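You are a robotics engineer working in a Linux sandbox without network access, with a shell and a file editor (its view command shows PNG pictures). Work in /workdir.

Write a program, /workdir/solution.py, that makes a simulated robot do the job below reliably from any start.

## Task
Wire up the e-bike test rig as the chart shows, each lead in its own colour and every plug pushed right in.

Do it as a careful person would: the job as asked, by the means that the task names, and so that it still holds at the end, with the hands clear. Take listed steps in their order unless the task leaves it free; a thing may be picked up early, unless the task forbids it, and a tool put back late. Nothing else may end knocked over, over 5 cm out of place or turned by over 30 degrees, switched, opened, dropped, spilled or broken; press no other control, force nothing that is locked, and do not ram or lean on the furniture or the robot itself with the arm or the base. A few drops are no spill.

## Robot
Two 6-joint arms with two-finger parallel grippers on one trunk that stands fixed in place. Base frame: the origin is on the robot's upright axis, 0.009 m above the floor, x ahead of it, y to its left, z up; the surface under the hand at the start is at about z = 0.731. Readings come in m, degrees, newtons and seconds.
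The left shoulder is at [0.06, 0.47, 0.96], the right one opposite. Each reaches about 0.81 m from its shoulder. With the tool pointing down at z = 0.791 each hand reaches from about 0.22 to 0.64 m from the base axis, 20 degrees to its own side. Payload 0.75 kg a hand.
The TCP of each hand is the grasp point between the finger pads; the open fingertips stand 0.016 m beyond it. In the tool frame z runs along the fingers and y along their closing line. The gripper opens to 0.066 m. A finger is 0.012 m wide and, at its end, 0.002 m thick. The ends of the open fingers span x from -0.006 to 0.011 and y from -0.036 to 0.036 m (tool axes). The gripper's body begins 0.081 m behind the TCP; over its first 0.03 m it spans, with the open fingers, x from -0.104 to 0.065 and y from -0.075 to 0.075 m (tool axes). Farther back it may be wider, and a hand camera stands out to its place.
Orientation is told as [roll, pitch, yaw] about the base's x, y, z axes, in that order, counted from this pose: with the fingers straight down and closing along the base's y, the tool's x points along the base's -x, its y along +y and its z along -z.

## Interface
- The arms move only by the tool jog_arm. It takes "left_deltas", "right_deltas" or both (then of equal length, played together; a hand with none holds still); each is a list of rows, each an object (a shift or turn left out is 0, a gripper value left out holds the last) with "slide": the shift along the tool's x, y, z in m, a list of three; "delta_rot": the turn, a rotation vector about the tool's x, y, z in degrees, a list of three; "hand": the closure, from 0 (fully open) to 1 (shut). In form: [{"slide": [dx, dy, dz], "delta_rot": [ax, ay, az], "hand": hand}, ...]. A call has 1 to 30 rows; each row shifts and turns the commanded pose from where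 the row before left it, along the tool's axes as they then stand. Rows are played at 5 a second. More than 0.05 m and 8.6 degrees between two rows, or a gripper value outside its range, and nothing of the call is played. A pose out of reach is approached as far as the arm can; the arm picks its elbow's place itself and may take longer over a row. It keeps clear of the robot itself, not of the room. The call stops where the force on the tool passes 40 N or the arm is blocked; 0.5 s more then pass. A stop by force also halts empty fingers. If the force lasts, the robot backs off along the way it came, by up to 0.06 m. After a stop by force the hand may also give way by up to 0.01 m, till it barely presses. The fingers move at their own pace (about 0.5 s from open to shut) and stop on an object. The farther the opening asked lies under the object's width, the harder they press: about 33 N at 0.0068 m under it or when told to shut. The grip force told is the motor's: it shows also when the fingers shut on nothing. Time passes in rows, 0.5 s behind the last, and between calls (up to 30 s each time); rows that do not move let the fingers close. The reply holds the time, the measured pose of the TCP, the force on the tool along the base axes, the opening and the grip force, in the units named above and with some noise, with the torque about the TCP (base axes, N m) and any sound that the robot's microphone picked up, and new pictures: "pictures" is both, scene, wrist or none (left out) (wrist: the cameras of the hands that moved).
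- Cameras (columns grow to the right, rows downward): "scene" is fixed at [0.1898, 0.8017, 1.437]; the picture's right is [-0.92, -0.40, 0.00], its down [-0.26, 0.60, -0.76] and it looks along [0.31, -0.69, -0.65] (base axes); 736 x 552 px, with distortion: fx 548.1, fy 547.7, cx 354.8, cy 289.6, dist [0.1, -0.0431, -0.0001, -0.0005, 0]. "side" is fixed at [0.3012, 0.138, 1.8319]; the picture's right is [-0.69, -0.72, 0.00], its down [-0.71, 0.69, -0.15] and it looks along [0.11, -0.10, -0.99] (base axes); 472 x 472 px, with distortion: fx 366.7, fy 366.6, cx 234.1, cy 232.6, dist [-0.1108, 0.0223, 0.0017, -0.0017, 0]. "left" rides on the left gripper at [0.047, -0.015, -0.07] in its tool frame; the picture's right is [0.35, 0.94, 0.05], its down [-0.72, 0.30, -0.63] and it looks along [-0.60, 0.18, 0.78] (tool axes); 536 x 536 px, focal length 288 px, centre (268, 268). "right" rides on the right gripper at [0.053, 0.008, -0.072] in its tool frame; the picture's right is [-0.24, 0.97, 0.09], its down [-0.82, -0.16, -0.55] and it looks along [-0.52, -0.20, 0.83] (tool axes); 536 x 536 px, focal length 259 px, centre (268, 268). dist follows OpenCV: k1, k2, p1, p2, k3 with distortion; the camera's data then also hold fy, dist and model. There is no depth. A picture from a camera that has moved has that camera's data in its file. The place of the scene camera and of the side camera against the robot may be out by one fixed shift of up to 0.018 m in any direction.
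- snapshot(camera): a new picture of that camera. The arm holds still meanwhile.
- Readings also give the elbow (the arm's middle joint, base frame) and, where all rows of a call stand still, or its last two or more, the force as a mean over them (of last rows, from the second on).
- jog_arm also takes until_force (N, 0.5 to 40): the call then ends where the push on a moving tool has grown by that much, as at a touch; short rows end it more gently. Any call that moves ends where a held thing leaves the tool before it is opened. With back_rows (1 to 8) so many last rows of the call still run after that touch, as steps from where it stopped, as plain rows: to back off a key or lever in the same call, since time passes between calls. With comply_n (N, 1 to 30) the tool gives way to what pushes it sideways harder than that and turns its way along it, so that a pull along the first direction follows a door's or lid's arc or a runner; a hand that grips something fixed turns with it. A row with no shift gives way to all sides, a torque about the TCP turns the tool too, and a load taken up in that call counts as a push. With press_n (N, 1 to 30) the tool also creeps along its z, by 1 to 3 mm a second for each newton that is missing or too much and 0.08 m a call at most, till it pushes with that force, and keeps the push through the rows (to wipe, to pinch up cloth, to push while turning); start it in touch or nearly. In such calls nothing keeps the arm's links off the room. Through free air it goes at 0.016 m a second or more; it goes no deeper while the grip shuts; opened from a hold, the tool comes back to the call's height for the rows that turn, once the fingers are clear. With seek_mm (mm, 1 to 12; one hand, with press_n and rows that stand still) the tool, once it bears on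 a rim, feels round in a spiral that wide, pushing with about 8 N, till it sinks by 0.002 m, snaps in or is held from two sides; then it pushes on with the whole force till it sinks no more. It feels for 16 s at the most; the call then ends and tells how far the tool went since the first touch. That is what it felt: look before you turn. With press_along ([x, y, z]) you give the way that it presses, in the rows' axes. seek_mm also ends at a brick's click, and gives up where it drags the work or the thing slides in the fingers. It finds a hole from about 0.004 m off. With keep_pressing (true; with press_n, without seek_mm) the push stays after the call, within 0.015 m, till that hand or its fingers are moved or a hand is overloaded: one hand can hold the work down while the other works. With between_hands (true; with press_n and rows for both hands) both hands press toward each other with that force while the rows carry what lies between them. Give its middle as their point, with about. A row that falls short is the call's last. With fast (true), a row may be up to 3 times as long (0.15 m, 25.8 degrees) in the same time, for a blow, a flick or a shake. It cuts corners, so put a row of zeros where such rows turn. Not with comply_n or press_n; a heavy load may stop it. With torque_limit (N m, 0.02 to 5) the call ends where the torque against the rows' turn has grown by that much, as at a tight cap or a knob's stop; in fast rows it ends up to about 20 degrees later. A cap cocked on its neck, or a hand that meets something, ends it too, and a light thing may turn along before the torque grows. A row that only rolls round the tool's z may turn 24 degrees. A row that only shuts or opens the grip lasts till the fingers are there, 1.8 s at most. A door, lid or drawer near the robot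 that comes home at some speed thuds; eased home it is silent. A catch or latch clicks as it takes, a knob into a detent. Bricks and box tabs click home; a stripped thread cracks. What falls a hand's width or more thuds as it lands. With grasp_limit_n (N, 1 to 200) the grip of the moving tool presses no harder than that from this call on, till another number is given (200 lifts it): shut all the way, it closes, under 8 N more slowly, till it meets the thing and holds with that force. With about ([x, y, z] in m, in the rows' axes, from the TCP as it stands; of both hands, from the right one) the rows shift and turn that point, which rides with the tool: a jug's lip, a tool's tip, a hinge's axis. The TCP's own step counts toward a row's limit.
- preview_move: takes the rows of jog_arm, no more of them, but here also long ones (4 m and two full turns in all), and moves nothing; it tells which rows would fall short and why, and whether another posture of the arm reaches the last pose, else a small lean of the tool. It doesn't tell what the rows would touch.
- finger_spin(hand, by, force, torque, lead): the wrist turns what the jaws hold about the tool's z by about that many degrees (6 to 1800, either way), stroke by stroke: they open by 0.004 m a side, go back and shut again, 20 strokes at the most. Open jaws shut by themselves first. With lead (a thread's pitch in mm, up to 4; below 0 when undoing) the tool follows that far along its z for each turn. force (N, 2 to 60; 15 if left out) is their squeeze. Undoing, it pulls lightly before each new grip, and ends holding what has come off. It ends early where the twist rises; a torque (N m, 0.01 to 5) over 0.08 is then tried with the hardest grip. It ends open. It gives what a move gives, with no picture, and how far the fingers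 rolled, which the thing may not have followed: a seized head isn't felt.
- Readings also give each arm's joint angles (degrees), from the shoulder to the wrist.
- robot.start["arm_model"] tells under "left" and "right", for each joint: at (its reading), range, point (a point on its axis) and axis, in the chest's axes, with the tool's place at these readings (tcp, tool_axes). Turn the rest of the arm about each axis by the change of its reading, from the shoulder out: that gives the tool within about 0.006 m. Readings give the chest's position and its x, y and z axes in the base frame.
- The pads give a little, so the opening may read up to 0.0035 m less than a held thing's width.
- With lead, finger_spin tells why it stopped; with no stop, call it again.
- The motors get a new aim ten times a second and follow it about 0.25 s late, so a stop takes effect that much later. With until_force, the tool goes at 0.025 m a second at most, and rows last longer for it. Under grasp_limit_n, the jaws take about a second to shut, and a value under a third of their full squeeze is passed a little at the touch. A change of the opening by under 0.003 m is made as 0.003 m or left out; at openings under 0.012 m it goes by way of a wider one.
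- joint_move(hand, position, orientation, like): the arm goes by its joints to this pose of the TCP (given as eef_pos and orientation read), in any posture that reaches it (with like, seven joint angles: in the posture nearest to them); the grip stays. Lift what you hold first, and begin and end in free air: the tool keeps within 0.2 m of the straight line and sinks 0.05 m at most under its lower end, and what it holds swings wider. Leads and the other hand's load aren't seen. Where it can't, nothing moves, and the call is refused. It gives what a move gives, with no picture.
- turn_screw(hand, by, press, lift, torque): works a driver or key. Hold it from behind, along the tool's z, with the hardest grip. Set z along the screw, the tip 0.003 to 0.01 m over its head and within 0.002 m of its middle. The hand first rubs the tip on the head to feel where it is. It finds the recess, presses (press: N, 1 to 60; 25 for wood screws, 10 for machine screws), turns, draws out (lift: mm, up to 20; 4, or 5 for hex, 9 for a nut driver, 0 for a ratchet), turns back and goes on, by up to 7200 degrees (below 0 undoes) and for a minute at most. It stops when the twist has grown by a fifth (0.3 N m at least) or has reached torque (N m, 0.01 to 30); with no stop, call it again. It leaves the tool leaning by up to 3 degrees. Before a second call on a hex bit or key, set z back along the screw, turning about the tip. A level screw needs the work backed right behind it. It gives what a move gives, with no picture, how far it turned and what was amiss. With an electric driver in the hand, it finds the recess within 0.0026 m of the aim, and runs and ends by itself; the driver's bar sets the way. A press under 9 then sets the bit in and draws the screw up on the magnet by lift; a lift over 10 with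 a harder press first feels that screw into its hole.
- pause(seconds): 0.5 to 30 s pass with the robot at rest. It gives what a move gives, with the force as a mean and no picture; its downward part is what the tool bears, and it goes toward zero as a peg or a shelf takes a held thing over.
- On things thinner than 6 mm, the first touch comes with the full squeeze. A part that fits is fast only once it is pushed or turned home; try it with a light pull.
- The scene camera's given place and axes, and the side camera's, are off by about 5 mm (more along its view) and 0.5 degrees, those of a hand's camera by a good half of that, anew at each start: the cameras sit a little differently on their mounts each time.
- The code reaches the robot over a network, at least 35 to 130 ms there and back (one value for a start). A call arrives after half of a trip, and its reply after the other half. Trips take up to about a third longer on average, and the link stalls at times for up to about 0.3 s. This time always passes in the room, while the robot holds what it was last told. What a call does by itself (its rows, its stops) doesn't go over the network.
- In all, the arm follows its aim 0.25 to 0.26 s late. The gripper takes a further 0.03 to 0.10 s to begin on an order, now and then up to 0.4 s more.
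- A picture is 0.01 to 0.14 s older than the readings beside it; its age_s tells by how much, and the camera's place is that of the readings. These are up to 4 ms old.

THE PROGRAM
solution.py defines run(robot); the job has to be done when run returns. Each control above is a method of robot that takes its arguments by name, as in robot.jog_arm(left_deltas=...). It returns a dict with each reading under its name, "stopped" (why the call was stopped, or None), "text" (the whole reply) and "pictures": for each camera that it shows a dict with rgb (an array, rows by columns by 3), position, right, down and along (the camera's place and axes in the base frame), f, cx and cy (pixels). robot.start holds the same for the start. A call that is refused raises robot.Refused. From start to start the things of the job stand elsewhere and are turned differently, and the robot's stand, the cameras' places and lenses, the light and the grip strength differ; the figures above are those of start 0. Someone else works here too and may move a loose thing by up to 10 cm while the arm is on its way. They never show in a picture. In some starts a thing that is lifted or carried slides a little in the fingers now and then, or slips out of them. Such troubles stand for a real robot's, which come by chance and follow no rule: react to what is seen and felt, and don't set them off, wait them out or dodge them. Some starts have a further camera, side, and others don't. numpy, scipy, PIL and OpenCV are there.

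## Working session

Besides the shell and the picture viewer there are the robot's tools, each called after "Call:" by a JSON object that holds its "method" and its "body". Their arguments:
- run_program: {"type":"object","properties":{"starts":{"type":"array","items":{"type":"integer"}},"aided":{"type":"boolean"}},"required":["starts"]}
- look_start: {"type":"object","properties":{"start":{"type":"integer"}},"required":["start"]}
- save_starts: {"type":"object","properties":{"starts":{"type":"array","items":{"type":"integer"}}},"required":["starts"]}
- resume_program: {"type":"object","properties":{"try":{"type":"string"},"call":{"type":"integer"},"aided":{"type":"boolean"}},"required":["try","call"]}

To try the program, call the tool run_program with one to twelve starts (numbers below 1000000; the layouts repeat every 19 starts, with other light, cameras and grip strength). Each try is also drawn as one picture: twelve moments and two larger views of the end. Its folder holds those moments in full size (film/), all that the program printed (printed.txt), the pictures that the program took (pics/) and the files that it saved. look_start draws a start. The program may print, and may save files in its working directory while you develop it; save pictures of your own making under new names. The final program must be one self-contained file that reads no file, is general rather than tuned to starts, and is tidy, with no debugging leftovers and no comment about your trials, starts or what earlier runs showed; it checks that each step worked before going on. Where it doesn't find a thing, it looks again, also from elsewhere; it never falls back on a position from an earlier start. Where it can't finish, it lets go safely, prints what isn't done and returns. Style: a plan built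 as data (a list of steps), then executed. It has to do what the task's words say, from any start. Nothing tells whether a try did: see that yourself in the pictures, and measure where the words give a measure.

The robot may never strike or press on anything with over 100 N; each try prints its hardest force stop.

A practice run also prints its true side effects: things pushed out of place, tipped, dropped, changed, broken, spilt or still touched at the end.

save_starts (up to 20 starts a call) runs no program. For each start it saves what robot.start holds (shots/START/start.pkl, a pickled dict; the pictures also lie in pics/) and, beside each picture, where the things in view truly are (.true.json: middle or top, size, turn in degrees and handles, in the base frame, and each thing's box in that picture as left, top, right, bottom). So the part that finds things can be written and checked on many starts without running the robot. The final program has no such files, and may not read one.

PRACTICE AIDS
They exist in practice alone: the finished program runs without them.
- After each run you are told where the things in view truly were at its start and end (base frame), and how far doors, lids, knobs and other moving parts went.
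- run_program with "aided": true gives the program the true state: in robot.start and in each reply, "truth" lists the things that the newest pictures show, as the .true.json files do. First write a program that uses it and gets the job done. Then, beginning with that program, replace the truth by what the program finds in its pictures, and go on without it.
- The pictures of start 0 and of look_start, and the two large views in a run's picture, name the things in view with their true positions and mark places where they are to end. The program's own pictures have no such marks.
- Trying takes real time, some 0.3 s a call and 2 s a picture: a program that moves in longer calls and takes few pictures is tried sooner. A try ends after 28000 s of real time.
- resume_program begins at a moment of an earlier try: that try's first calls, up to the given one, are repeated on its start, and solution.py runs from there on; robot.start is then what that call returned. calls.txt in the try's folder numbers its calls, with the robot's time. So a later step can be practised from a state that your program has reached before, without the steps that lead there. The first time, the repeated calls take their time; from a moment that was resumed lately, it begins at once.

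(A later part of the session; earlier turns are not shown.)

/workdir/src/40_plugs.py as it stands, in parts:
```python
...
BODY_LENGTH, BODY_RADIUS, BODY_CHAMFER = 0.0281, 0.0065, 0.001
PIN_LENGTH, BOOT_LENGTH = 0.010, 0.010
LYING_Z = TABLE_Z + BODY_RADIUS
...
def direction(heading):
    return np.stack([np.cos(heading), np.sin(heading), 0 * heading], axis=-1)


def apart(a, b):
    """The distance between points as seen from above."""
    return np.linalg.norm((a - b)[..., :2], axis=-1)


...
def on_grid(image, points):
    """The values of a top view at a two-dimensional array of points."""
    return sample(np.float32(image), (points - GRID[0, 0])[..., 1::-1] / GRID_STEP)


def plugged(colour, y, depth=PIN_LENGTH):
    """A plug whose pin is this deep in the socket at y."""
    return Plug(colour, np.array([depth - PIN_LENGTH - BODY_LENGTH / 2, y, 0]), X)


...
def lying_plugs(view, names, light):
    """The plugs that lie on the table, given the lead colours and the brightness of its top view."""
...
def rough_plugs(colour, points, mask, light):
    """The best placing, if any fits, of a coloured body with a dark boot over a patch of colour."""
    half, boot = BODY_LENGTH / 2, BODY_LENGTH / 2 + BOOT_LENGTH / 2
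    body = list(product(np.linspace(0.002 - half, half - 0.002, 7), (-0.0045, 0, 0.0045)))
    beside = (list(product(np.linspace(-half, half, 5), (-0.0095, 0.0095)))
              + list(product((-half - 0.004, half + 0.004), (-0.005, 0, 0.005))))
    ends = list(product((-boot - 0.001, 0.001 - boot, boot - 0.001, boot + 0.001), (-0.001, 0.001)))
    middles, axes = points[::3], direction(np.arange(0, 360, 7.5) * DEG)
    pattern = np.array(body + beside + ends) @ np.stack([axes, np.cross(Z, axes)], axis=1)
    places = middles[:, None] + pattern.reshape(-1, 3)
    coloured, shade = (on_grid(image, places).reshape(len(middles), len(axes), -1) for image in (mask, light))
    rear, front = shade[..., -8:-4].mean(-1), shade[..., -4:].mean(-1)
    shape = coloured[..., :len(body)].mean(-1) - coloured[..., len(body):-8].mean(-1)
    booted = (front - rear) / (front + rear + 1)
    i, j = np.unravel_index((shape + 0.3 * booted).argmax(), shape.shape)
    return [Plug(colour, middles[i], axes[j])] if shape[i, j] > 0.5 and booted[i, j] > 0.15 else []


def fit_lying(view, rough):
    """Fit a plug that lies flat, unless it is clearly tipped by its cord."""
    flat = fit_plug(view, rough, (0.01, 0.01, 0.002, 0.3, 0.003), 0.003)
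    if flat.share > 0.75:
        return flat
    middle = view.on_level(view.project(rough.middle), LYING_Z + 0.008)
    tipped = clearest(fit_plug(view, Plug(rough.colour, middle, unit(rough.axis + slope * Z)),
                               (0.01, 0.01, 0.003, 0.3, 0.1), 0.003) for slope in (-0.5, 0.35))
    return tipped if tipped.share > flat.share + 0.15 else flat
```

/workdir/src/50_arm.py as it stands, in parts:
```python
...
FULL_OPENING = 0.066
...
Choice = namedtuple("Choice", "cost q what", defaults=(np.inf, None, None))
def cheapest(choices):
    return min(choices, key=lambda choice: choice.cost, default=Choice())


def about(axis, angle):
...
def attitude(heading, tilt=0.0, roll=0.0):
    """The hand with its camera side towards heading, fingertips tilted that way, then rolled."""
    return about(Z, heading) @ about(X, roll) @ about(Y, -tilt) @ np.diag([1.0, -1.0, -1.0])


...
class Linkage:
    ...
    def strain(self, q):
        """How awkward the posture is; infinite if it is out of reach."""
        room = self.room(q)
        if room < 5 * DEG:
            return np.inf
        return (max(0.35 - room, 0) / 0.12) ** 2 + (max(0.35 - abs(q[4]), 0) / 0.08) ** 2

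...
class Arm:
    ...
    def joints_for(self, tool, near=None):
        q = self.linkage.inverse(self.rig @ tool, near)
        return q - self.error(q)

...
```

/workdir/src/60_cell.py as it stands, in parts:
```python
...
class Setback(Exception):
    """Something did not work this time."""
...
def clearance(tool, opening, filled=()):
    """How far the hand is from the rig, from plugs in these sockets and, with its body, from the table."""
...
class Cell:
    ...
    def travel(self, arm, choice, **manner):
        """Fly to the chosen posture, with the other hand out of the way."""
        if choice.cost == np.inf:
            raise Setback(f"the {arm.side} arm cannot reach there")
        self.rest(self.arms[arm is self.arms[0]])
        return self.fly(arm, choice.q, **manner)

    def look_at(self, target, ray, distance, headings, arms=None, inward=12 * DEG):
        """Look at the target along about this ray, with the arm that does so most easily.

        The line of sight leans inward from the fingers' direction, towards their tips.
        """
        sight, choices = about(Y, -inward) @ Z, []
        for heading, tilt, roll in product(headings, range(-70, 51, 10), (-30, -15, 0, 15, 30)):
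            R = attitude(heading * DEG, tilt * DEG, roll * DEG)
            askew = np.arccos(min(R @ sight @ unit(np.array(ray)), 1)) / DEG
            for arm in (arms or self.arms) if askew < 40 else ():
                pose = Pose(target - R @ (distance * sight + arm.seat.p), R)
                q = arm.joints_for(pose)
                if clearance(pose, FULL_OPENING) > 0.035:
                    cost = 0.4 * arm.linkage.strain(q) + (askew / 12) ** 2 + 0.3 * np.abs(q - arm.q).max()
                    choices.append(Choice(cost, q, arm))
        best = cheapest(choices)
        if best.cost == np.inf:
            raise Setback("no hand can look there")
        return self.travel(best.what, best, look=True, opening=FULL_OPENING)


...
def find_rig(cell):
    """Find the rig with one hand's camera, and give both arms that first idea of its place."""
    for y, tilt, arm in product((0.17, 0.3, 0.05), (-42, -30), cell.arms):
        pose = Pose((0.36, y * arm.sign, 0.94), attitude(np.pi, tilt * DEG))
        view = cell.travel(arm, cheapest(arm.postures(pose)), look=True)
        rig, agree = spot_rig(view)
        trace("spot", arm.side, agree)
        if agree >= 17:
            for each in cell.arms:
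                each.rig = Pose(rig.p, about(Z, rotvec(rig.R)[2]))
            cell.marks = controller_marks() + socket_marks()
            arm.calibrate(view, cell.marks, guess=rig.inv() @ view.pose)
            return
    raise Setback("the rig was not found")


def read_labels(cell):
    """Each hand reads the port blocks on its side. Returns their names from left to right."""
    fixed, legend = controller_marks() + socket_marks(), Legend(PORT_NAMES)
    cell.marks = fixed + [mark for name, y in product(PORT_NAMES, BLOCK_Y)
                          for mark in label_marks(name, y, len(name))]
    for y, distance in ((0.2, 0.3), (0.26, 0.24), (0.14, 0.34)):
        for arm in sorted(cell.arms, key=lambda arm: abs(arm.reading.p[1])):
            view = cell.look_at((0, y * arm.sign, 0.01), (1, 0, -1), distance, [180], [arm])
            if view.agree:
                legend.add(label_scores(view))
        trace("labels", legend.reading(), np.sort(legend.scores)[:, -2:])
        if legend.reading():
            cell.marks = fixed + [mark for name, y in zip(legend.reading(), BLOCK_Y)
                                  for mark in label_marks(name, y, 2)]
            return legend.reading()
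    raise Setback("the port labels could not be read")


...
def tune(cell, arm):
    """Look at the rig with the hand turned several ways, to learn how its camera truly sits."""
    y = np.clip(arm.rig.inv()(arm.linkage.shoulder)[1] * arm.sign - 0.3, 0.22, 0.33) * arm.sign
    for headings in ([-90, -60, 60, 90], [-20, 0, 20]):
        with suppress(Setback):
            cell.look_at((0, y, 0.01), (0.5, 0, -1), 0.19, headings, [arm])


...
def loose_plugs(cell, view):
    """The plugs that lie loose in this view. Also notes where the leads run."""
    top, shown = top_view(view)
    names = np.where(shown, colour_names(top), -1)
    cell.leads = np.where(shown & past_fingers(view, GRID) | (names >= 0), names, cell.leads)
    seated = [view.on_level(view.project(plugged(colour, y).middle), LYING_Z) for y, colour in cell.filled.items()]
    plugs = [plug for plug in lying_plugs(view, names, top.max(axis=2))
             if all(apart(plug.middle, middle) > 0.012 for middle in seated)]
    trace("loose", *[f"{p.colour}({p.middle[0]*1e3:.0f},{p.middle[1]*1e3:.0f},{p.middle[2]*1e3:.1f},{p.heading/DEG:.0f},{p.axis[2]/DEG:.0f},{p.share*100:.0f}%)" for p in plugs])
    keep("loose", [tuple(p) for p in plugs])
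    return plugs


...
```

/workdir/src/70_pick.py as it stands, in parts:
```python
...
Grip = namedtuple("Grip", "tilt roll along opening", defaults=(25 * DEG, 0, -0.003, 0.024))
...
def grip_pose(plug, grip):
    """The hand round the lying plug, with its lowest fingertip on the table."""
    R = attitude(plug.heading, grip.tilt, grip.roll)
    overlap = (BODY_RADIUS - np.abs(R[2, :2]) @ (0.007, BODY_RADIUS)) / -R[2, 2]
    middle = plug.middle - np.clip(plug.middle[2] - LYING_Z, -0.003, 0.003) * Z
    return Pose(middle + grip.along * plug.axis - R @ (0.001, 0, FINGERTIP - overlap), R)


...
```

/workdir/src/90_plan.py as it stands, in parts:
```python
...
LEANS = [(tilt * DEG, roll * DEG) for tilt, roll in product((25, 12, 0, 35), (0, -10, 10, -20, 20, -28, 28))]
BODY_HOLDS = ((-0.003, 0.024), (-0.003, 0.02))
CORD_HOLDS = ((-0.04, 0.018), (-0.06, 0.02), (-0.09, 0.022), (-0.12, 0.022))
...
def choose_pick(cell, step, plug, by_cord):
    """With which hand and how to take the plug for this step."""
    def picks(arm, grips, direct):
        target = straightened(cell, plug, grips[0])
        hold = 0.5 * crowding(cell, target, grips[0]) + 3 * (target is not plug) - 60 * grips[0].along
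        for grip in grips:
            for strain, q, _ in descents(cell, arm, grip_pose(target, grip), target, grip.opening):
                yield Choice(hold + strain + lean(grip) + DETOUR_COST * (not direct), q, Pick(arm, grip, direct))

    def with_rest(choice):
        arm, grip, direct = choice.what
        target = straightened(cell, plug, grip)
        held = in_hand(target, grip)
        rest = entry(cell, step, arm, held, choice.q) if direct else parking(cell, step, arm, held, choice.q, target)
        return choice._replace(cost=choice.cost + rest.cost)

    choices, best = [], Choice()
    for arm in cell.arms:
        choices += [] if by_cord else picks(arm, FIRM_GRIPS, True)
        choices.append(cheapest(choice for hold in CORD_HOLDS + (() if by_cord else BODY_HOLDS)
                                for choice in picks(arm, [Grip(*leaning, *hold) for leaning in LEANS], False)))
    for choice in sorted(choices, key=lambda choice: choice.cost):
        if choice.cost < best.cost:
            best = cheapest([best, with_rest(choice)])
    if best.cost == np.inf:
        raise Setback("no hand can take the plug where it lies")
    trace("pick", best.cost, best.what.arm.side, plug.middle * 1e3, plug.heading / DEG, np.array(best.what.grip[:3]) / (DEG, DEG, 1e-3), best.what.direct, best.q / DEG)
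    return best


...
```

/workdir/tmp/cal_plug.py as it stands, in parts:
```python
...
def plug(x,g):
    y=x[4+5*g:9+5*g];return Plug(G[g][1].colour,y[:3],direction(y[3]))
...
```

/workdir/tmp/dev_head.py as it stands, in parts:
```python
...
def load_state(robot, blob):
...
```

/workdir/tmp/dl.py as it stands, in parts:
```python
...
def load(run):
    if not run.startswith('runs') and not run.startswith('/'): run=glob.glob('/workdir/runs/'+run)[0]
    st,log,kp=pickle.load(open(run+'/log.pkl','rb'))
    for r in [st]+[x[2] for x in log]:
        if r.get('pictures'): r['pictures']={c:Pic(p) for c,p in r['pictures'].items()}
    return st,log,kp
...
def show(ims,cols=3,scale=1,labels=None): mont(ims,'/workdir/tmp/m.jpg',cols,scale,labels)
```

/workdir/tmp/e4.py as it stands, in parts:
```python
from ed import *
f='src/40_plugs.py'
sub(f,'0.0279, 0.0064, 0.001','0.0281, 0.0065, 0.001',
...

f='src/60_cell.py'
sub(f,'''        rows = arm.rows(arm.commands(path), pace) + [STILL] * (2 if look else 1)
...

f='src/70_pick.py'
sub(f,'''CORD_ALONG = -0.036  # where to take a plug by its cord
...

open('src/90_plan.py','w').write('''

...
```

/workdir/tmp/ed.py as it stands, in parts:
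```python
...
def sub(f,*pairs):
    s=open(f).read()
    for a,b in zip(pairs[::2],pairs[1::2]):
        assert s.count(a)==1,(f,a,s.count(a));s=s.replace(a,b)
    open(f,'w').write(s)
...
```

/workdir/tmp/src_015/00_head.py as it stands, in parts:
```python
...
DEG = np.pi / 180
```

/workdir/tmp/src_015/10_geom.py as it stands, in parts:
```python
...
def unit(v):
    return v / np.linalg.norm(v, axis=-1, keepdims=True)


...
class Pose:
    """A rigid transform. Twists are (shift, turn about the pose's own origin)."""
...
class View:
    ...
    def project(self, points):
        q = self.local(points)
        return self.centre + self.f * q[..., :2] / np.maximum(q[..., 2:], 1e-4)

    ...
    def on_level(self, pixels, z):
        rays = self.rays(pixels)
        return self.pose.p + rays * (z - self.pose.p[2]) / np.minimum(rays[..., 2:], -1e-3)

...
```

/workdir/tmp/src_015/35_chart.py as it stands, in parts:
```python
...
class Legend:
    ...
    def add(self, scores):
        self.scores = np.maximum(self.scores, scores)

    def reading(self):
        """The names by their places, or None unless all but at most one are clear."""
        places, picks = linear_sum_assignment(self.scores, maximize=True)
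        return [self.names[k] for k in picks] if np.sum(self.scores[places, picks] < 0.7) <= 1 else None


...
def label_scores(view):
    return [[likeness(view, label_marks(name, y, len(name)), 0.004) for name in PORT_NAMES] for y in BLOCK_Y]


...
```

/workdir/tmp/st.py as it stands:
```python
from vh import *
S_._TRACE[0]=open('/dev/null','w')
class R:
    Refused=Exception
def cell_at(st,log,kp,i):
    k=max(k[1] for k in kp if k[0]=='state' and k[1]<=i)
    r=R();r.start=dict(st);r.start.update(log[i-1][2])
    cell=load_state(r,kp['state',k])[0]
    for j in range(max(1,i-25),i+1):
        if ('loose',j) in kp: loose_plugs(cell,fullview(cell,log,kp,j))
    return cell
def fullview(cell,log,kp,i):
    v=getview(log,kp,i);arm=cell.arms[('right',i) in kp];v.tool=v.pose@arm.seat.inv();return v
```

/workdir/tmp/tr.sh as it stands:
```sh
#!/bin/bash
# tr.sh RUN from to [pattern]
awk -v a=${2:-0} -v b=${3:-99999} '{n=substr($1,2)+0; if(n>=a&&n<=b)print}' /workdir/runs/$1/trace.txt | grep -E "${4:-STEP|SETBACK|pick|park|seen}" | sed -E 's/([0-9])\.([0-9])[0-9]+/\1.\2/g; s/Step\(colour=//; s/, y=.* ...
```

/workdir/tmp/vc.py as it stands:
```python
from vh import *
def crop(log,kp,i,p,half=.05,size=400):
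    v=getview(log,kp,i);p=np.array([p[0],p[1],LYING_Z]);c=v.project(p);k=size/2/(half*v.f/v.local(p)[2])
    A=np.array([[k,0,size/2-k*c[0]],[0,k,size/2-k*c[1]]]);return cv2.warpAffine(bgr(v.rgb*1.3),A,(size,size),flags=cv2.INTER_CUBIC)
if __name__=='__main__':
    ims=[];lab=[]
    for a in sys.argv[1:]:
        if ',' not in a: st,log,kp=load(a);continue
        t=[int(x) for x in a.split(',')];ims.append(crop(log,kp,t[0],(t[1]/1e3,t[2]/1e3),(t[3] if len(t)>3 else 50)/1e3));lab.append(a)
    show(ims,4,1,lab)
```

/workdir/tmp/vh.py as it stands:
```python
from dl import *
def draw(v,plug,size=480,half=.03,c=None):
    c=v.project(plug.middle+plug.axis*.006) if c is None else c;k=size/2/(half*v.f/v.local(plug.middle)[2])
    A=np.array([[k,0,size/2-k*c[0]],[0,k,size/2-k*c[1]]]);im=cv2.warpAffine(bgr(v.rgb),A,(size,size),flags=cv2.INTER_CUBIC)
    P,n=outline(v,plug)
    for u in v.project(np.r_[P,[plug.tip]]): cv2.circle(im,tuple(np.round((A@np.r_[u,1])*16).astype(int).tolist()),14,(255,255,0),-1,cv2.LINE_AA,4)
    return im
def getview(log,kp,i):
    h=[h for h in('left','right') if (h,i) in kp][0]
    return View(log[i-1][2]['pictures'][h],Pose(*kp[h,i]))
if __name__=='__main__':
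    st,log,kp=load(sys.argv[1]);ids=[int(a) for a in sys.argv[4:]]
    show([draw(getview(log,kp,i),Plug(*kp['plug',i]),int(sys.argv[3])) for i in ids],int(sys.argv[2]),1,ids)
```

Call:
{"method": "run_program", "body": {"starts": [38,32,28,10,16,34,37,20]}}

```text
start 38: the program crashed; ended at 9 s after 5 calls; force stops 0; side effects: none; picture: runs/019_start38/film.png
truly, at the start (base frame, m): yellow lead middle [0.545, 0.291, 0.761]; yellow plug middle [0.55, 0.417, 0.751], turned -4.0 degrees; yellow plug middle [0.598, 0.398, 0.751], turned -26.0 degrees; red lead middle [0.49, 0.181, 0.75]; red plug middle [0.419, 0.075, 0.752], turned 156.0 degrees; red plug middle [0.464, 0.063, 0.752], turned 158.0 degrees; purple lead middle [0.531, 0.13, 0.75]; purple plug middle [0.499, 0.01, 0.752], turned 173.0 degrees; purple plug middle [0.548, 0.005, 0.752], turned -1.0 degrees; green lead middle [0.392, 0.614, 0.745]; green plug middle [0.432, 0.733, 0.751], turned -30.0 degrees; green plug middle [0.473, 0.709, 0.751], turned -30.0 degrees; orange lead middle [0.405, 0.398, 0.748]; orange plug middle [0.42, 0.522, 0.752], turned -18.0 degrees; orange plug middle [0.465, 0.507, 0.752], turned -14.0 degrees; blue lead middle [0.557, 0.637, 0.748]
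truly, at the end (base frame, m): yellow lead middle [0.545, 0.291, 0.761]; yellow plug middle [0.55, 0.417, 0.751], turned -4.0 degrees; yellow plug middle [0.598, 0.398, 0.751], turned -26.0 degrees; red lead middle [0.49, 0.181, 0.75]; red plug middle [0.419, 0.075, 0.752], turned 156.0 degrees; red plug middle [0.464, 0.063, 0.752], turned 158.0 degrees; purple lead middle [0.531, 0.13, 0.75]; purple plug middle [0.499, 0.01, 0.752], turned 173.0 degrees; purple plug middle [0.548, 0.005, 0.752], turned -1.0 degrees; green lead middle [0.392, 0.614, 0.745]; green plug middle [0.432, 0.733, 0.751], turned -30.0 degrees; green plug middle [0.473, 0.709, 0.751], turned -30.0 degrees; orange lead middle [0.405, 0.398, 0.748]; orange plug middle [0.42, 0.522, 0.752], turned -18.0 degrees; orange plug middle [0.465, 0.507, 0.752], turned -14.0 degrees; blue lead middle [0.557, 0.637, 0.748]
real 11 cpu 3 pics 2
Traceback (most recent call last):
  File "solution.py", line 1734, in run
    _run(_Rec(robot))
    ~~~~^^^^^^^^^^^^^
  File "solution.py", line 1721, in run
    plan = make_plan(cell)
  File "solution.py", line 1679, in make_plan
    ports = dict(zip(read_labels(cell), BLOCK_Y))
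                     ~~~~~~~~~~~^^^^^^
  File "solution.py", line 1120, in read_labels
    view = cell.look_at((0, y * arm.sign, 0.01), (1, 0, -1), distance, [180], [arm])
  File "solution.py", line 1091, in look_at
    raise Setback("no hand can look there")
<run_path>.Setback: no hand can look there

start 32: the program crashed; ended at 9 s after 5 calls; force stops 0; side effects: none; picture: runs/019_start32/film.png
truly, at the start (base frame, m): yellow lead middle [0.552, 0.349, 0.748]; yellow plug middle [0.491, 0.458, 0.752], turned 19.0 degrees; yellow plug middle [0.537, 0.473, 0.752], turned 28.0 degrees; red lead middle [0.442, 0.256, 0.748]; red plug middle [0.417, 0.134, 0.752], turned 0.0 degrees; red plug middle [0.464, 0.132, 0.752], turned 180.0 degrees; purple lead middle [0.42, 0.185, 0.753]; purple plug middle [0.443, 0.065, 0.752], turned -6.0 degrees; purple plug middle [0.511, 0.104, 0.752], turned -143.0 degrees; green lead middle [0.465, 0.674, 0.748]; green plug middle [0.42, 0.791, 0.752], turned 12.0 degrees; green plug middle [0.467, 0.799, 0.752], turned 10.0 degrees; orange lead middle [0.52, 0.419, 0.749]; orange plug middle [0.482, 0.537, 0.752], turned 4.0 degrees; orange plug middle [0.53, 0.54, 0.752], turned -176.0 degrees; blue lead middle [0.596, 0.647, 0.748]
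truly, at the end (base frame, m): yellow lead middle [0.552, 0.349, 0.748]; yellow plug middle [0.491, 0.458, 0.752], turned 19.0 degrees; yellow plug middle [0.537, 0.473, 0.752], turned 28.0 degrees; red lead middle [0.442, 0.256, 0.748]; red plug middle [0.417, 0.134, 0.752], turned 0.0 degrees; red plug middle [0.464, 0.132, 0.752], turned 180.0 degrees; purple lead middle [0.42, 0.185, 0.753]; purple plug middle [0.443, 0.065, 0.752], turned -6.0 degrees; purple plug middle [0.511, 0.104, 0.752], turned -143.0 degrees; green lead middle [0.465, 0.674, 0.748]; green plug middle [0.42, 0.791, 0.752], turned 12.0 degrees; green plug middle [0.467, 0.799, 0.752], turned 10.0 degrees; orange lead middle [0.52, 0.419, 0.749]; orange plug middle [0.482, 0.537, 0.752], turned 4.0 degrees; orange plug middle [0.53, 0.54, 0.752], turned -176.0 degrees; blue lead middle [0.596, 0.647, 0.748]
real 9 cpu 3 pics 2
Traceback (most recent call last):
  File "solution.py", line 1734, in run
    _run(_Rec(robot))
    ~~~~^^^^^^^^^^^^^
  File "solution.py", line 1721, in run
    plan = make_plan(cell)
  File "solution.py", line 1679, in make_plan
    ports = dict(zip(read_labels(cell), BLOCK_Y))
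                     ~~~~~~~~~~~^^^^^^
  File "solution.py", line 1120, in read_labels
    view = cell.look_at((0, y * arm.sign, 0.01), (1, 0, -1), distance, [180], [arm])
  File "solution.py", line 1091, in look_at
    raise Setback("no hand can look there")
<run_path>.Setback: no hand can look there

start 28: the program ran to its end; ended at 52 s after 23 calls; force stops 0; side effects: none; picture: runs/019_start28/film.png
truly, at the start (base frame, m): yellow lead middle [0.506, -0.441, 0.751]; yellow plug middle [0.488, -0.317, 0.754], turned -3.0 degrees; yellow plug middle [0.536, -0.32, 0.754], turned -4.0 degrees; red lead middle [0.387, -0.555, 0.75]; red plug middle [0.325, -0.663, 0.754], turned -19.0 degrees; red plug middle [0.37, -0.679, 0.754], turned 160.0 degrees; purple lead middle [0.522, -0.53, 0.751]; purple plug middle [0.479, -0.647, 0.754], turned -11.0 degrees; purple plug middle [0.525, -0.655, 0.754], turned -9.0 degrees; green lead middle [0.45, -0.048, 0.75]; green plug middle [0.395, 0.065, 0.754], turned 17.0 degrees; green plug middle [0.441, 0.077, 0.754], turned 15.0 degrees; orange lead middle [0.384, -0.36, 0.75]; orange plug middle [0.354, -0.239, 0.754], turned 4.0 degrees; orange plug middle [0.402, -0.236, 0.754], turned -178.0 degrees; blue lead middle [0.54, -0.015, 0.75]
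truly, at the end (base frame, m): yellow lead middle [0.506, -0.441, 0.751]; yellow plug middle [0.488, -0.317, 0.754], turned -3.0 degrees; yellow plug middle [0.536, -0.32, 0.754], turned -4.0 degrees; red lead middle [0.387, -0.555, 0.75]; red plug middle [0.325, -0.663, 0.754], turned -19.0 degrees; red plug middle [0.37, -0.679, 0.754], turned 160.0 degrees; purple lead middle [0.522, -0.53, 0.751]; purple plug middle [0.479, -0.647, 0.754], turned -11.0 degrees; purple plug middle [0.525, -0.655, 0.754], turned -9.0 degrees; green lead middle [0.45, -0.048, 0.75]; green plug middle [0.395, 0.065, 0.754], turned 17.0 degrees; green plug middle [0.441, 0.077, 0.754], turned 15.0 degrees; orange lead middle [0.384, -0.36, 0.75]; orange plug middle [0.354, -0.239, 0.754], turned 4.0 degrees; orange plug middle [0.402, -0.236, 0.754], turned -178.0 degrees; blue lead middle [0.54, -0.015, 0.75]
left [ 618. -298.  784.] -5.0 [-0.  -0.1 -0.   1.3 -0.6  2.5]
right [ 613. -316.  784.] -6.1 [ 0.  -0.4  0.1 -4.4  0.4 -0.8]
DISPLAY 3.1 37 [642. -39. 784.]
23 ['p3', 'pP', 'bN', 'b6', 'y1', 'yP', 'g4', 'gY', 'rE', 'r2', 'oE', 'o5']
real 47 cpu 9 pics 14

start 10: the program ran to its end; ended at 46 s after 21 calls; force stops 0; side effects: none; picture: runs/019_start10/film.png
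truly, at the start (base frame, m): yellow lead middle [0.543, -0.28, 0.754]; yellow plug middle [0.537, -0.159, 0.755], turned -6.0 degrees; yellow plug middle [0.583, -0.159, 0.755], turned -8.0 degrees; red lead middle [0.482, -0.411, 0.754]; red plug middle [0.423, -0.529, 0.756], turned 159.0 degrees; red plug middle [0.469, -0.526, 0.756], turned -56.0 degrees; purple lead middle [0.534, -0.464, 0.752]; purple plug middle [0.546, -0.591, 0.756], turned 15.0 degrees; purple plug middle [0.59, -0.573, 0.756], turned 16.0 degrees; green lead middle [0.391, -0.048, 0.752]; green plug middle [0.361, 0.058, 0.756], turned -167.0 degrees; green plug middle [0.408, 0.069, 0.756], turned 13.0 degrees; orange lead middle [0.447, -0.251, 0.752]; orange plug middle [0.401, -0.135, 0.756], turned 36.0 degrees; orange plug middle [0.448, -0.126, 0.756], turned -170.0 degrees; blue lead middle [0.473, -0.063, 0.752]
truly, at the end (base frame, m): yellow lead middle [0.543, -0.28, 0.754]; yellow plug middle [0.537, -0.159, 0.755], turned -6.0 degrees; yellow plug middle [0.583, -0.159, 0.755], turned -8.0 degrees; red lead middle [0.482, -0.411, 0.754]; red plug middle [0.423, -0.529, 0.756], turned 159.0 degrees; red plug middle [0.469, -0.526, 0.756], turned -56.0 degrees; purple lead middle [0.534, -0.464, 0.752]; purple plug middle [0.546, -0.591, 0.756], turned 15.0 degrees; purple plug middle [0.59, -0.573, 0.756], turned 16.0 degrees; green lead middle [0.391, -0.048, 0.752]; green plug middle [0.361, 0.058, 0.756], turned -167.0 degrees; green plug middle [0.408, 0.069, 0.756], turned 13.0 degrees; orange lead middle [0.447, -0.251, 0.752]; orange plug middle [0.401, -0.135, 0.756], turned 36.0 degrees; orange plug middle [0.448, -0.126, 0.756], turned -170.0 degrees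; blue lead middle [0.473, -0.063, 0.752]
left [ 614. -250.  782.] 3.0 [-0.  -0.1 -0.  -2.5 -0.4 -0.2]
right [ 625. -240.  787.] 4.2 [-0.  -0.3  0.1 -0.7 -0.6 -1.6]
21 ['y1', 'yP', 'p3', 'pP', 'bN', 'b6', 'oE', 'o5', 'rE', 'r2', 'g4', 'gY']
real 45 cpu 8 pics 12

start 16: the program ran to its end; ended at 48 s after 21 calls; force stops 0; side effects: none; picture: runs/019_start16/film.png
truly, at the start (base frame, m): yellow lead middle [0.563, -0.388, 0.754]; yellow plug middle [0.51, -0.276, 0.756], turned 14.0 degrees; yellow plug middle [0.557, -0.262, 0.756], turned 15.0 degrees; red lead middle [0.439, -0.494, 0.752]; red plug middle [0.366, -0.595, 0.756], turned -25.0 degrees; red plug middle [0.41, -0.616, 0.756], turned 154.0 degrees; purple lead middle [0.571, -0.501, 0.754]; purple plug middle [0.524, -0.619, 0.756], turned -18.0 degrees; purple plug middle [0.565, -0.623, 0.756], turned -11.0 degrees; green lead middle [0.402, -0.051, 0.752]; green plug middle [0.366, 0.068, 0.756], turned 8.0 degrees; green plug middle [0.413, 0.073, 0.756], turned 7.0 degrees; orange lead middle [0.442, -0.269, 0.752]; orange plug middle [0.478, -0.149, 0.756], turned 89.0 degrees; orange plug middle [0.521, -0.172, 0.756], turned 151.0 degrees; blue lead middle [0.51, -0.073, 0.752]
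truly, at the end (base frame, m): yellow lead middle [0.563, -0.388, 0.754]; yellow plug middle [0.51, -0.276, 0.756], turned 14.0 degrees; yellow plug middle [0.557, -0.262, 0.756], turned 15.0 degrees; red lead middle [0.439, -0.494, 0.752]; red plug middle [0.366, -0.595, 0.756], turned -25.0 degrees; red plug middle [0.41, -0.616, 0.756], turned 154.0 degrees; purple lead middle [0.571, -0.501, 0.754]; purple plug middle [0.524, -0.619, 0.756], turned -18.0 degrees; purple plug middle [0.565, -0.623, 0.756], turned -11.0 degrees; green lead middle [0.402, -0.051, 0.752]; green plug middle [0.366, 0.068, 0.756], turned 8.0 degrees; green plug middle [0.413, 0.073, 0.756], turned 7.0 degrees; orange lead middle [0.442, -0.269, 0.752]; orange plug middle [0.478, -0.149, 0.756], turned 89.0 degrees; orange plug middle [0.521, -0.172, 0.756], turned 151.0 degrees; blue lead middle [0.51, -0.073, 0.752]
left [ 639. -270.  794.] -1.6 [-0.  -0.2 -0.8  2.5 -0.1 -1.7]
right [ 633. -277.  788.] -1.1 [-0.  -0.6  0.2 -0.6 -0.2  0. ]
DISPLAY 6.2 37 [642.  -4. 791.]
21 ['p3', 'pP', 'y1', 'yP', 'bN', 'b6', 'oE', 'o5', 'rE', 'r2', 'g4', 'gY']
real 46 cpu 8 pics 12

start 34: the program ran to its end; ended at 44 s after 20 calls; force stops 0; side effects: none; picture: runs/019_start34/film.png
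truly, at the start (base frame, m): yellow lead middle [0.565, -0.279, 0.752]; yellow plug middle [0.533, -0.158, 0.756], turned -177.0 degrees; yellow plug middle [0.581, -0.155, 0.756], turned -177.0 degrees; red lead middle [0.371, -0.48, 0.747]; red plug middle [0.426, -0.594, 0.756], turned -145.0 degrees; red plug middle [0.463, -0.562, 0.756], turned -140.0 degrees; purple lead middle [0.514, -0.473, 0.752]; purple plug middle [0.565, -0.587, 0.756], turned 36.0 degrees; purple plug middle [0.604, -0.559, 0.756], turned -145.0 degrees; green lead middle [0.367, -0.011, 0.752]; green plug middle [0.326, 0.107, 0.756], turned 10.0 degrees; green plug middle [0.373, 0.114, 0.756], turned 8.0 degrees; orange lead middle [0.388, -0.332, 0.752]; orange plug middle [0.384, -0.208, 0.756], turned 176.0 degrees; orange plug middle [0.423, -0.214, 0.756], turned 164.0 degrees; blue lead middle [0.519, -0.066, 0.752]
truly, at the end (base frame, m): yellow lead middle [0.565, -0.279, 0.752]; yellow plug middle [0.533, -0.158, 0.756], turned -177.0 degrees; yellow plug middle [0.581, -0.155, 0.756], turned -177.0 degrees; red lead middle [0.371, -0.48, 0.747]; red plug middle [0.426, -0.594, 0.756], turned -145.0 degrees; red plug middle [0.463, -0.562, 0.756], turned -140.0 degrees; purple lead middle [0.514, -0.473, 0.752]; purple plug middle [0.565, -0.587, 0.756], turned 36.0 degrees; purple plug middle [0.604, -0.559, 0.756], turned -145.0 degrees; green lead middle [0.367, -0.011, 0.752]; green plug middle [0.326, 0.107, 0.756], turned 10.0 degrees; green plug middle [0.373, 0.114, 0.756], turned 8.0 degrees; orange lead middle [0.388, -0.332, 0.752]; orange plug middle [0.384, -0.208, 0.756], turned 176.0 degrees; orange plug middle [0.423, -0.214, 0.756], turned 164.0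 degrees; blue lead middle [0.519, -0.066, 0.752]
left [ 634. -225.  785.] 5.6 [ 0.  -0.2 -0.3 -3.3 -1.3 -2.2]
right [ 634. -217.  787.] 6.6 [ 0.  -0.4  0.4 -1.9  2.2 -1.4]
20 ['y1', 'yP', 'p3', 'pP', 'bN', 'b6', 'oE', 'o5', 'rE', 'r2', 'g4', 'gY']
real 43 cpu 8 pics 12

start 37: the program ran to its end; ended at 46 s after 21 calls; force stops 0; side effects: none; picture: runs/019_start37/film.png
truly, at the start (base frame, m): yellow lead middle [0.363, -0.265, 0.755]; yellow plug middle [0.397, -0.147, 0.756], turned 151.0 degrees; yellow plug middle [0.44, -0.169, 0.756], turned 152.0 degrees; red lead middle [0.352, -0.403, 0.752]; red plug middle [0.295, -0.514, 0.756], turned -16.0 degrees; red plug middle [0.341, -0.528, 0.756], turned 163.0 degrees; purple lead middle [0.383, -0.516, 0.752]; purple plug middle [0.359, -0.642, 0.756], turned 12.0 degrees; purple plug middle [0.406, -0.632, 0.756], turned -168.0 degrees; green lead middle [0.409, -0.072, 0.752]; green plug middle [0.425, 0.037, 0.756], turned -176.0 degrees; green plug middle [0.472, 0.04, 0.756], turned 4.0 degrees; orange lead middle [0.272, -0.399, 0.752]; orange plug middle [0.275, -0.274, 0.756], turned -12.0 degrees; orange plug middle [0.322, -0.285, 0.756], turned 164.0 degrees; blue lead middle [0.362, -0.006, 0.752]
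truly, at the end (base frame, m): yellow lead middle [0.363, -0.265, 0.755]; yellow plug middle [0.397, -0.147, 0.756], turned 151.0 degrees; yellow plug middle [0.44, -0.169, 0.756], turned 152.0 degrees; red lead middle [0.352, -0.403, 0.752]; red plug middle [0.295, -0.514, 0.756], turned -16.0 degrees; red plug middle [0.341, -0.528, 0.756], turned 163.0 degrees; purple lead middle [0.383, -0.516, 0.752]; purple plug middle [0.359, -0.642, 0.756], turned 12.0 degrees; purple plug middle [0.406, -0.632, 0.756], turned -168.0 degrees; green lead middle [0.409, -0.072, 0.752]; green plug middle [0.425, 0.037, 0.756], turned -176.0 degrees; green plug middle [0.472, 0.04, 0.756], turned 4.0 degrees; orange lead middle [0.272, -0.399, 0.752]; orange plug middle [0.275, -0.274, 0.756], turned -12.0 degrees; orange plug middle [0.322, -0.285, 0.756], turned 164.0 degrees; blue lead middle [0.362, -0.006, 0.752]
left [ 551. -245.  787.] 0.5 [ 0.  -0.2 -0.2  0.8 -0.9  0.8]
right [ 534. -229.  790.] 1.9 [-0.  -0.9  0.3  5.9  0.3 -2.7]
21 ['g4', 'gY', 'bN', 'b6', 'y1', 'yP', 'pP', 'p3', 'rE', 'r2', 'oE', 'o5']
real 44 cpu 8 pics 12

start 20: the program ran to its end; ended at 43 s after 18 calls; force stops 0; side effects: none; picture: runs/019_start20/film.png
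truly, at the start (base frame, m): yellow lead middle [0.453, 0.178, 0.757]; yellow plug middle [0.461, 0.299, 0.755], turned -12.0 degrees; yellow plug middle [0.508, 0.288, 0.755], turned -12.0 degrees; red lead middle [0.485, 0.1, 0.753]; red plug middle [0.475, -0.015, 0.755], turned -161.0 degrees; red plug middle [0.526, -0.025, 0.755], turned -170.0 degrees; purple lead middle [0.51, -0.066, 0.755]; purple plug middle [0.518, -0.19, 0.755], turned 16.0 degrees; purple plug middle [0.565, -0.177, 0.755], turned 15.0 degrees; green lead middle [0.398, 0.478, 0.752]; green plug middle [0.325, 0.58, 0.755], turned 26.0 degrees; green plug middle [0.368, 0.6, 0.755], turned 25.0 degrees; orange lead middle [0.48, 0.097, 0.753]; orange plug middle [0.402, 0.198, 0.755], turned 25.0 degrees; orange plug middle [0.447, 0.214, 0.755], turned -155.0 degrees; blue lead middle [0.506, 0.463, 0.752]
truly, at the end (base frame, m): yellow lead middle [0.453, 0.178, 0.757]; yellow plug middle [0.461, 0.299, 0.755], turned -12.0 degrees; yellow plug middle [0.508, 0.288, 0.755], turned -12.0 degrees; red lead middle [0.485, 0.1, 0.753]; red plug middle [0.475, -0.015, 0.755], turned -161.0 degrees; red plug middle [0.526, -0.025, 0.755], turned -170.0 degrees; purple lead middle [0.51, -0.066, 0.755]; purple plug middle [0.518, -0.19, 0.755], turned 16.0 degrees; purple plug middle [0.565, -0.177, 0.755], turned 15.0 degrees; green lead middle [0.398, 0.478, 0.752]; green plug middle [0.325, 0.58, 0.755], turned 26.0 degrees; green plug middle [0.368, 0.6, 0.755], turned 25.0 degrees; orange lead middle [0.48, 0.097, 0.753]; orange plug middle [0.402, 0.198, 0.755], turned 25.0 degrees; orange plug middle [0.447, 0.214, 0.755], turned -155.0 degrees; blue lead middle [0.506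, 0.463, 0.752]
left [644. 237. 792.] 7.0 [ 0.  -0.2 -0.5  1.1 -3.3 -3.4]
right [622. 245. 784.] 7.8 [ 0.  -0.1 -0.2  2.4 -0.1 -0.9]
HORN 5.5 37 [657.  58. 788.]
TAIL LAMP 7.2 37 [668. -26. 788.]
18 ['bN', 'b6', 'y1', 'yP', 'p3', 'pP', 'rE', 'r2', 'oE', 'o5', 'g4', 'gY']
real 38 cpu 6 pics 11
```

```bash
cd /workdir/tmp; python3 vc.py 015_start13 551,-202,362,60 559,-202,362,60 515,-131,-97,60 931,-20,40,80 015_start3 588,-100,100,150 586,-100,100,150; ./tr.sh 015_start3 575 600 'STEP|SETBACK|pick|park|entry|seen|loose' 200
```

```text
#575 loose orange(-143,30,-21.6,79)
#577 loose
#579 loose orange(-194,12,-27.1,75) orange(-141,24,-23.8,77) red(-223,-272,-27.3,-80) red(-176,-268,-27.8,-86)
#580 loose red(-223,-273,-28.1,-80) red(-176,-269,-26.3,-86)
#582 loose orange(-194,13,-25.8,76) orange(-142,28,-23.1,79)
#582 SETBACK no loose green plug was found
#582 STEP 'green', 'DISPLAY'
#584 loose
#586 loose green(-109,145,-28.5,77)
#586 pick 12.9 left [-109.0 144.7 -28.5] 77.2 [12.0 -20.0] False [-58.1 58.5 42.2 22.0 75.5 34.6]
#587 loose orange(-140,29,-24.6,79)
#588 loose orange(-194,12,-27.5,75) orange(-140,27,-25.5,77)
#589 loose
#591 loose red(-176,-270,-30.2,-85) red(-222,-274,-29.3,-80) orange(-194,13,-28.9,74) orange(-140,26,-26.4,77) yellow(-125,124,-29.9,87)
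#592 loose red(-222,-273,-27.4,-80) red(-176,-268,-27.4,-85)
#593 loose orange(-139,26,-26.1,77) orange(-193,12,-28.0,75)
#594 loose orange(-143,30,-22.1,79)
#596 loose
#598 loose red(-176,-269,-27.9,-86) orange(-194,12,-27.5,75) orange(-141,24,-23.4,78) red(-223,-273,-28.0,-80)
#599 loose red(-223,-273,-27.9,-80) red(-176,-269,-27.1,-85)
```

View /workdir/tmp/m.jpg

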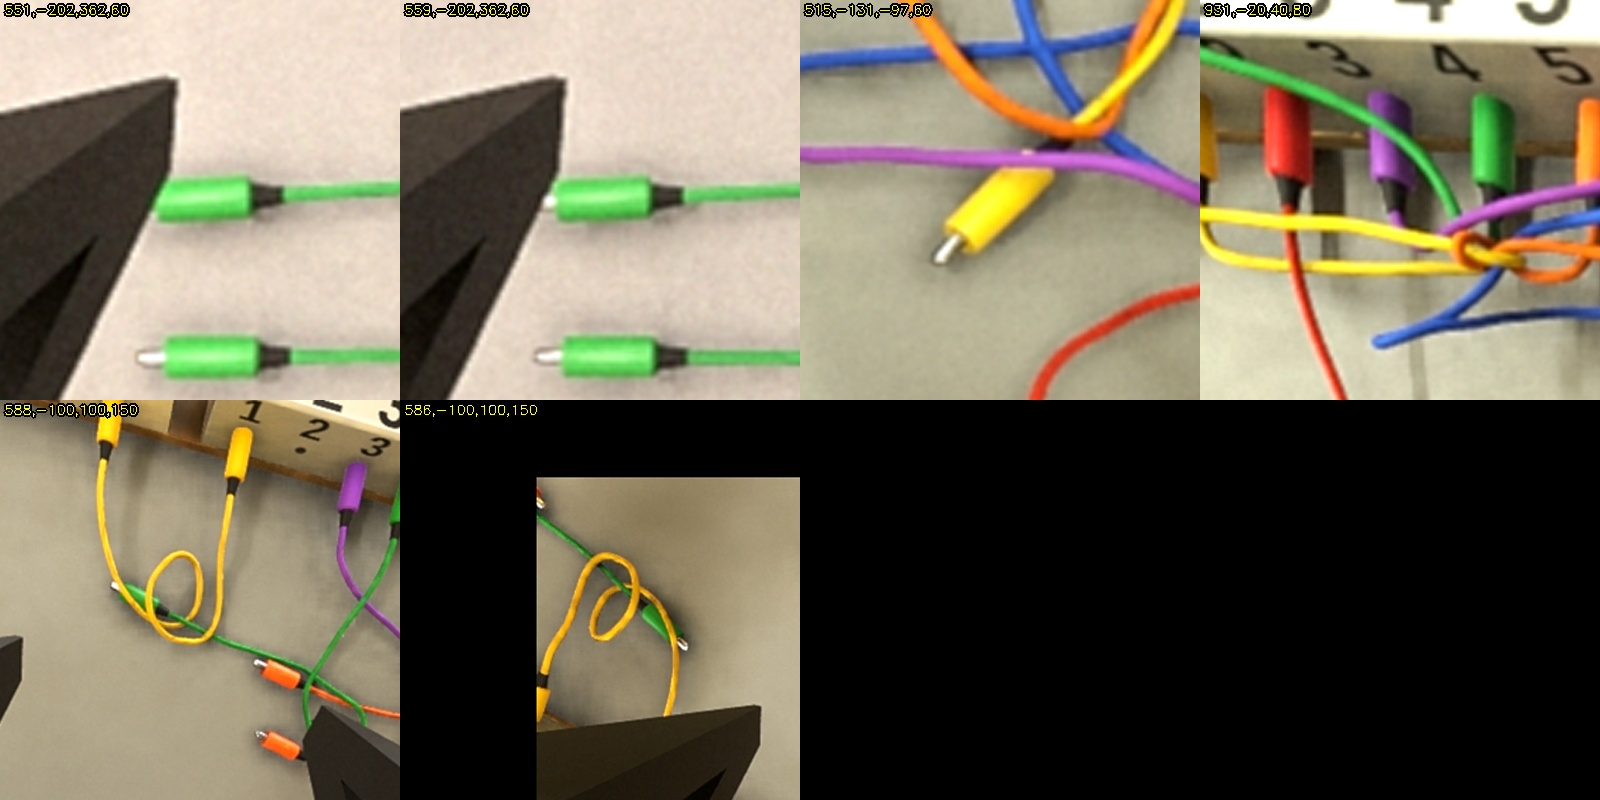

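```bash
cd /workdir/tmp; cat > e7.py <<'E'
from ed import *
sub('src/40_plugs.py',
'''    middles, axes = points[::3], direction(np.arange(0, 360, 7.5) * DEG)
    pattern = np.array(body + beside + ends) @ np.stack([axes, np.cross(Z, axes)], axis=1)
    places = middles[:, None] + pattern.reshape(-1, 3)
    coloured, shade = (on_grid(image, places).reshape(len(middles), len(axes), -1) for image in (mask, light))
    rear, front = shade[..., -8:-4].mean(-1), shade[..., -4:].mean(-1)
    shape = coloured[..., :len(body)].mean(-1) - coloured[..., len(body):-8].mean(-1)
    booted = (front - rear) / (front + rear + 1)
    i, j = np.unravel_index((shape + 0.3 * booted).argmax(), shape.shape)
''','''    middles, axes = points[::3], direction(np.arange(0, 360, 7.5) * DEG)

    def mean_over(image, pattern):
        places = middles[:, None] + (np.array(pattern) @ np.stack([axes, np.cross(Z, axes)], axis=1)).reshape(-1, 3)
        return on_grid(image, places).reshape(len(middles), len(axes), -1).mean(axis=-1)

    shape = mean_over(mask, body) - mean_over(mask, beside)
    rear, front = mean_over(light, boot), mean_over(light, -boot)
    booted = (front - rear) / (front + rear + 1) + mean_over(mask, cord) - mean_over(mask, -cord)
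    i, j = np.unravel_index((shape + 0.3 * booted).argmax(), shape.shape)
''','''    ends = list(product((-boot - 0.001, 0.001 - boot, boot - 0.001, boot + 0.001), (-0.001, 0.001)))
''','''    boot = np.array(list(product((-0.001, 0.001), repeat=2))) - (half + BOOT_LENGTH / 2, 0)
    cord = np.array(list(product((-0.003, -0.006), (-0.002, 0, 0.002)))) - (half + BOOT_LENGTH, 0)
''','half, boot = BODY_LENGTH / 2, BODY_LENGTH / 2 + BOOT_LENGTH / 2','half = BODY_LENGTH / 2',
'booted[i, j] > 0.15','booted[i, j] > 0.2 and rear[i, j] < 1.2 * front[i, j] + 40',
'of a coloured body with a dark boot over','of a coloured body with a dark boot and a cord over',
'tipped.share > flat.share + 0.15','tipped.share > max(flat.share + 0.15, 0.65)')
sub('src/60_cell.py','''        sight, choices = about(Y, -inward) @ Z, []
        for heading, tilt, roll in product(headings, range(-70, 51, 10), (-30, -15, 0, 15, 30)):
            R = attitude(heading * DEG, tilt * DEG, roll * DEG)
            askew = np.arccos(min(R @ sight @ unit(np.array(ray)), 1)) / DEG
            for arm in (arms or self.arms) if askew < 40 else ():
                pose = Pose(target - R @ (distance * sight + arm.seat.p), R)
                q = arm.joints_for(pose)
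                if clearance(pose, FULL_OPENING) > 0.035:
                    cost = 0.4 * arm.linkage.strain(q) + (askew / 12) ** 2 + 0.3 * np.abs(q - arm.q).max()
                    choices.append(Choice(cost, q, arm))
        best = cheapest(choices)
        if best.cost == np.inf:
            raise Setback("no hand can look there")
        return self.travel(best.what, best, look=True, opening=FULL_OPENING)
''','''        def choices(distance):
            sight = about(Y, -inward) @ Z
            for heading, tilt, roll in product(headings, range(-70, 51, 10), (-30, -15, 0, 15, 30)):
                R = attitude(heading * DEG, tilt * DEG, roll * DEG)
                askew = np.arccos(min(R @ sight @ unit(np.array(ray)), 1)) / DEG
                for arm in (arms or self.arms) if askew < 40 else ():
                    pose = Pose(target - R @ (distance * sight + arm.seat.p), R)
                    q = arm.joints_for(pose)
                    if clearance(pose, FULL_OPENING) > 0.035:
                        cost = 0.4 * arm.linkage.strain(q) + (askew / 12) ** 2 + 0.3 * np.abs(q - arm.q).max()
                        yield Choice(cost, q, arm)

        for stretch in (1, 1.3, 1.7):
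            best = cheapest(choices(stretch * distance))
            if best.cost < np.inf:
                return self.travel(best.what, best, look=True, opening=FULL_OPENING)
        raise Setback("no hand can look there")
''','product((0.17, 0.3, 0.05), (-42, -30), cell.arms)','product((0.17, 0.31, 0.05, 0.45), (-42, -30), cell.arms)',
'''        for arm in sorted(cell.arms, key=lambda arm: abs(arm.reading.p[1])):
            view = cell.look_at((0, y * arm.sign, 0.01), (1, 0, -1), distance, [180], [arm])
            if view.agree:
                legend.add(label_scores(view))
''','''        for side in (1, -1):
            with suppress(Setback):
                view = cell.look_at((0, y * side, 0.01), (1, 0, -1), distance, [180])
                if view.agree:
                    legend.add(label_scores(view))
''','Each hand reads the port blocks on its side. Returns their names from left to right.','The names on the port blocks, from left to right.',
'''    for headings in ([-90, -60, 60, 90], [-20, 0, 20]):
        with suppress(Setback):
            cell.look_at((0, y, 0.01), (0.5, 0, -1), 0.19, headings, [arm])
''','''    for distance, headings in ((0.3, [160, 180, 200]), (0.19, [-90, -60, 60, 90]), (0.19, [-20, 0, 20])):
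        with suppress(Setback):
            cell.look_at((0, y, 0.01), (0.5, 0, -1), distance, headings, [arm])
''','''    seated = [view.on_level(view.project(plugged(colour, y).middle), LYING_Z) for y, colour in cell.filled.items()]
    plugs = [plug for plug in lying_plugs(view, names, top.max(axis=2))
             if all(apart(plug.middle, middle) > 0.012 for middle in seated)]
''','''    plugs = [plug for plug in lying_plugs(view, names, top.max(axis=2))
             if all(apart(view.on_level(view.project(plug.middle), 0), plugged(colour, y).middle) > 0.018
                    for y, colour in cell.filled.items() if colour == plug.colour)]
''')
sub('src/70_pick.py','R = attitude(plug.heading, grip.tilt, grip.roll)','R = attitude(plug.heading, grip.tilt + np.arcsin(plug.axis[2]), grip.roll)')
sub('src/90_plan.py','''        choices.append(cheapest(choice for hold in CORD_HOLDS + (() if by_cord else BODY_HOLDS)
                                for choice in picks(arm, [Grip(*leaning, *hold) for leaning in LEANS], False)))
''','''        choices += [cheapest(picks(arm, [Grip(*leaning, *hold) for leaning in LEANS], False))
                    for hold in CORD_HOLDS + (() if by_cord else BODY_HOLDS)]
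''')
E
python3 e7.py; cd ..; ./mk.sh tmp/full.py; cd tmp; cat > t20.py <<'E'
from st import *
from vc import crop
out=[];n=0
for run in sys.argv[3:]:
 for d in sorted(glob.glob('/workdir/runs/'+run)):
  st,log,kp=load(d);ids=[k[1] for k in kp if k[0]=='loose'];seen=[]
  k0=min(k[1] for k in kp if k[0]=='state')
  for i in ids:
    k=max([k[1] for k in kp if k[0]=='state' and k[1]<=i] or [k0])
    r=R();r.start=dict(st);cell=load_state(r,kp['state',k])[0];v=fullview(cell,log,kp,i)
    for p in loose_plugs(cell,v):
        n+=1
        if float(sys.argv[1])<p.share<float(sys.argv[2]) and all(apart(p.middle,o.middle)>.015 or p.axis@o.axis<.8 for o in seen):
            seen.append(p);out.append((p.share,draw(v,p,200,.04),f'{d[-2:]}#{i} {p.share:.2f}'))
out.sort(key=lambda o:o[0]);print(n,len(out))
show([o[1] for o in out[:40]],8,1,[o[2] for o in out[:40]])
E
time python3 t20.py 0 .72 '015*'
```

```text
1747 87
real	2m19.338s
user	2m18.005s
sys	0m3.537s
```

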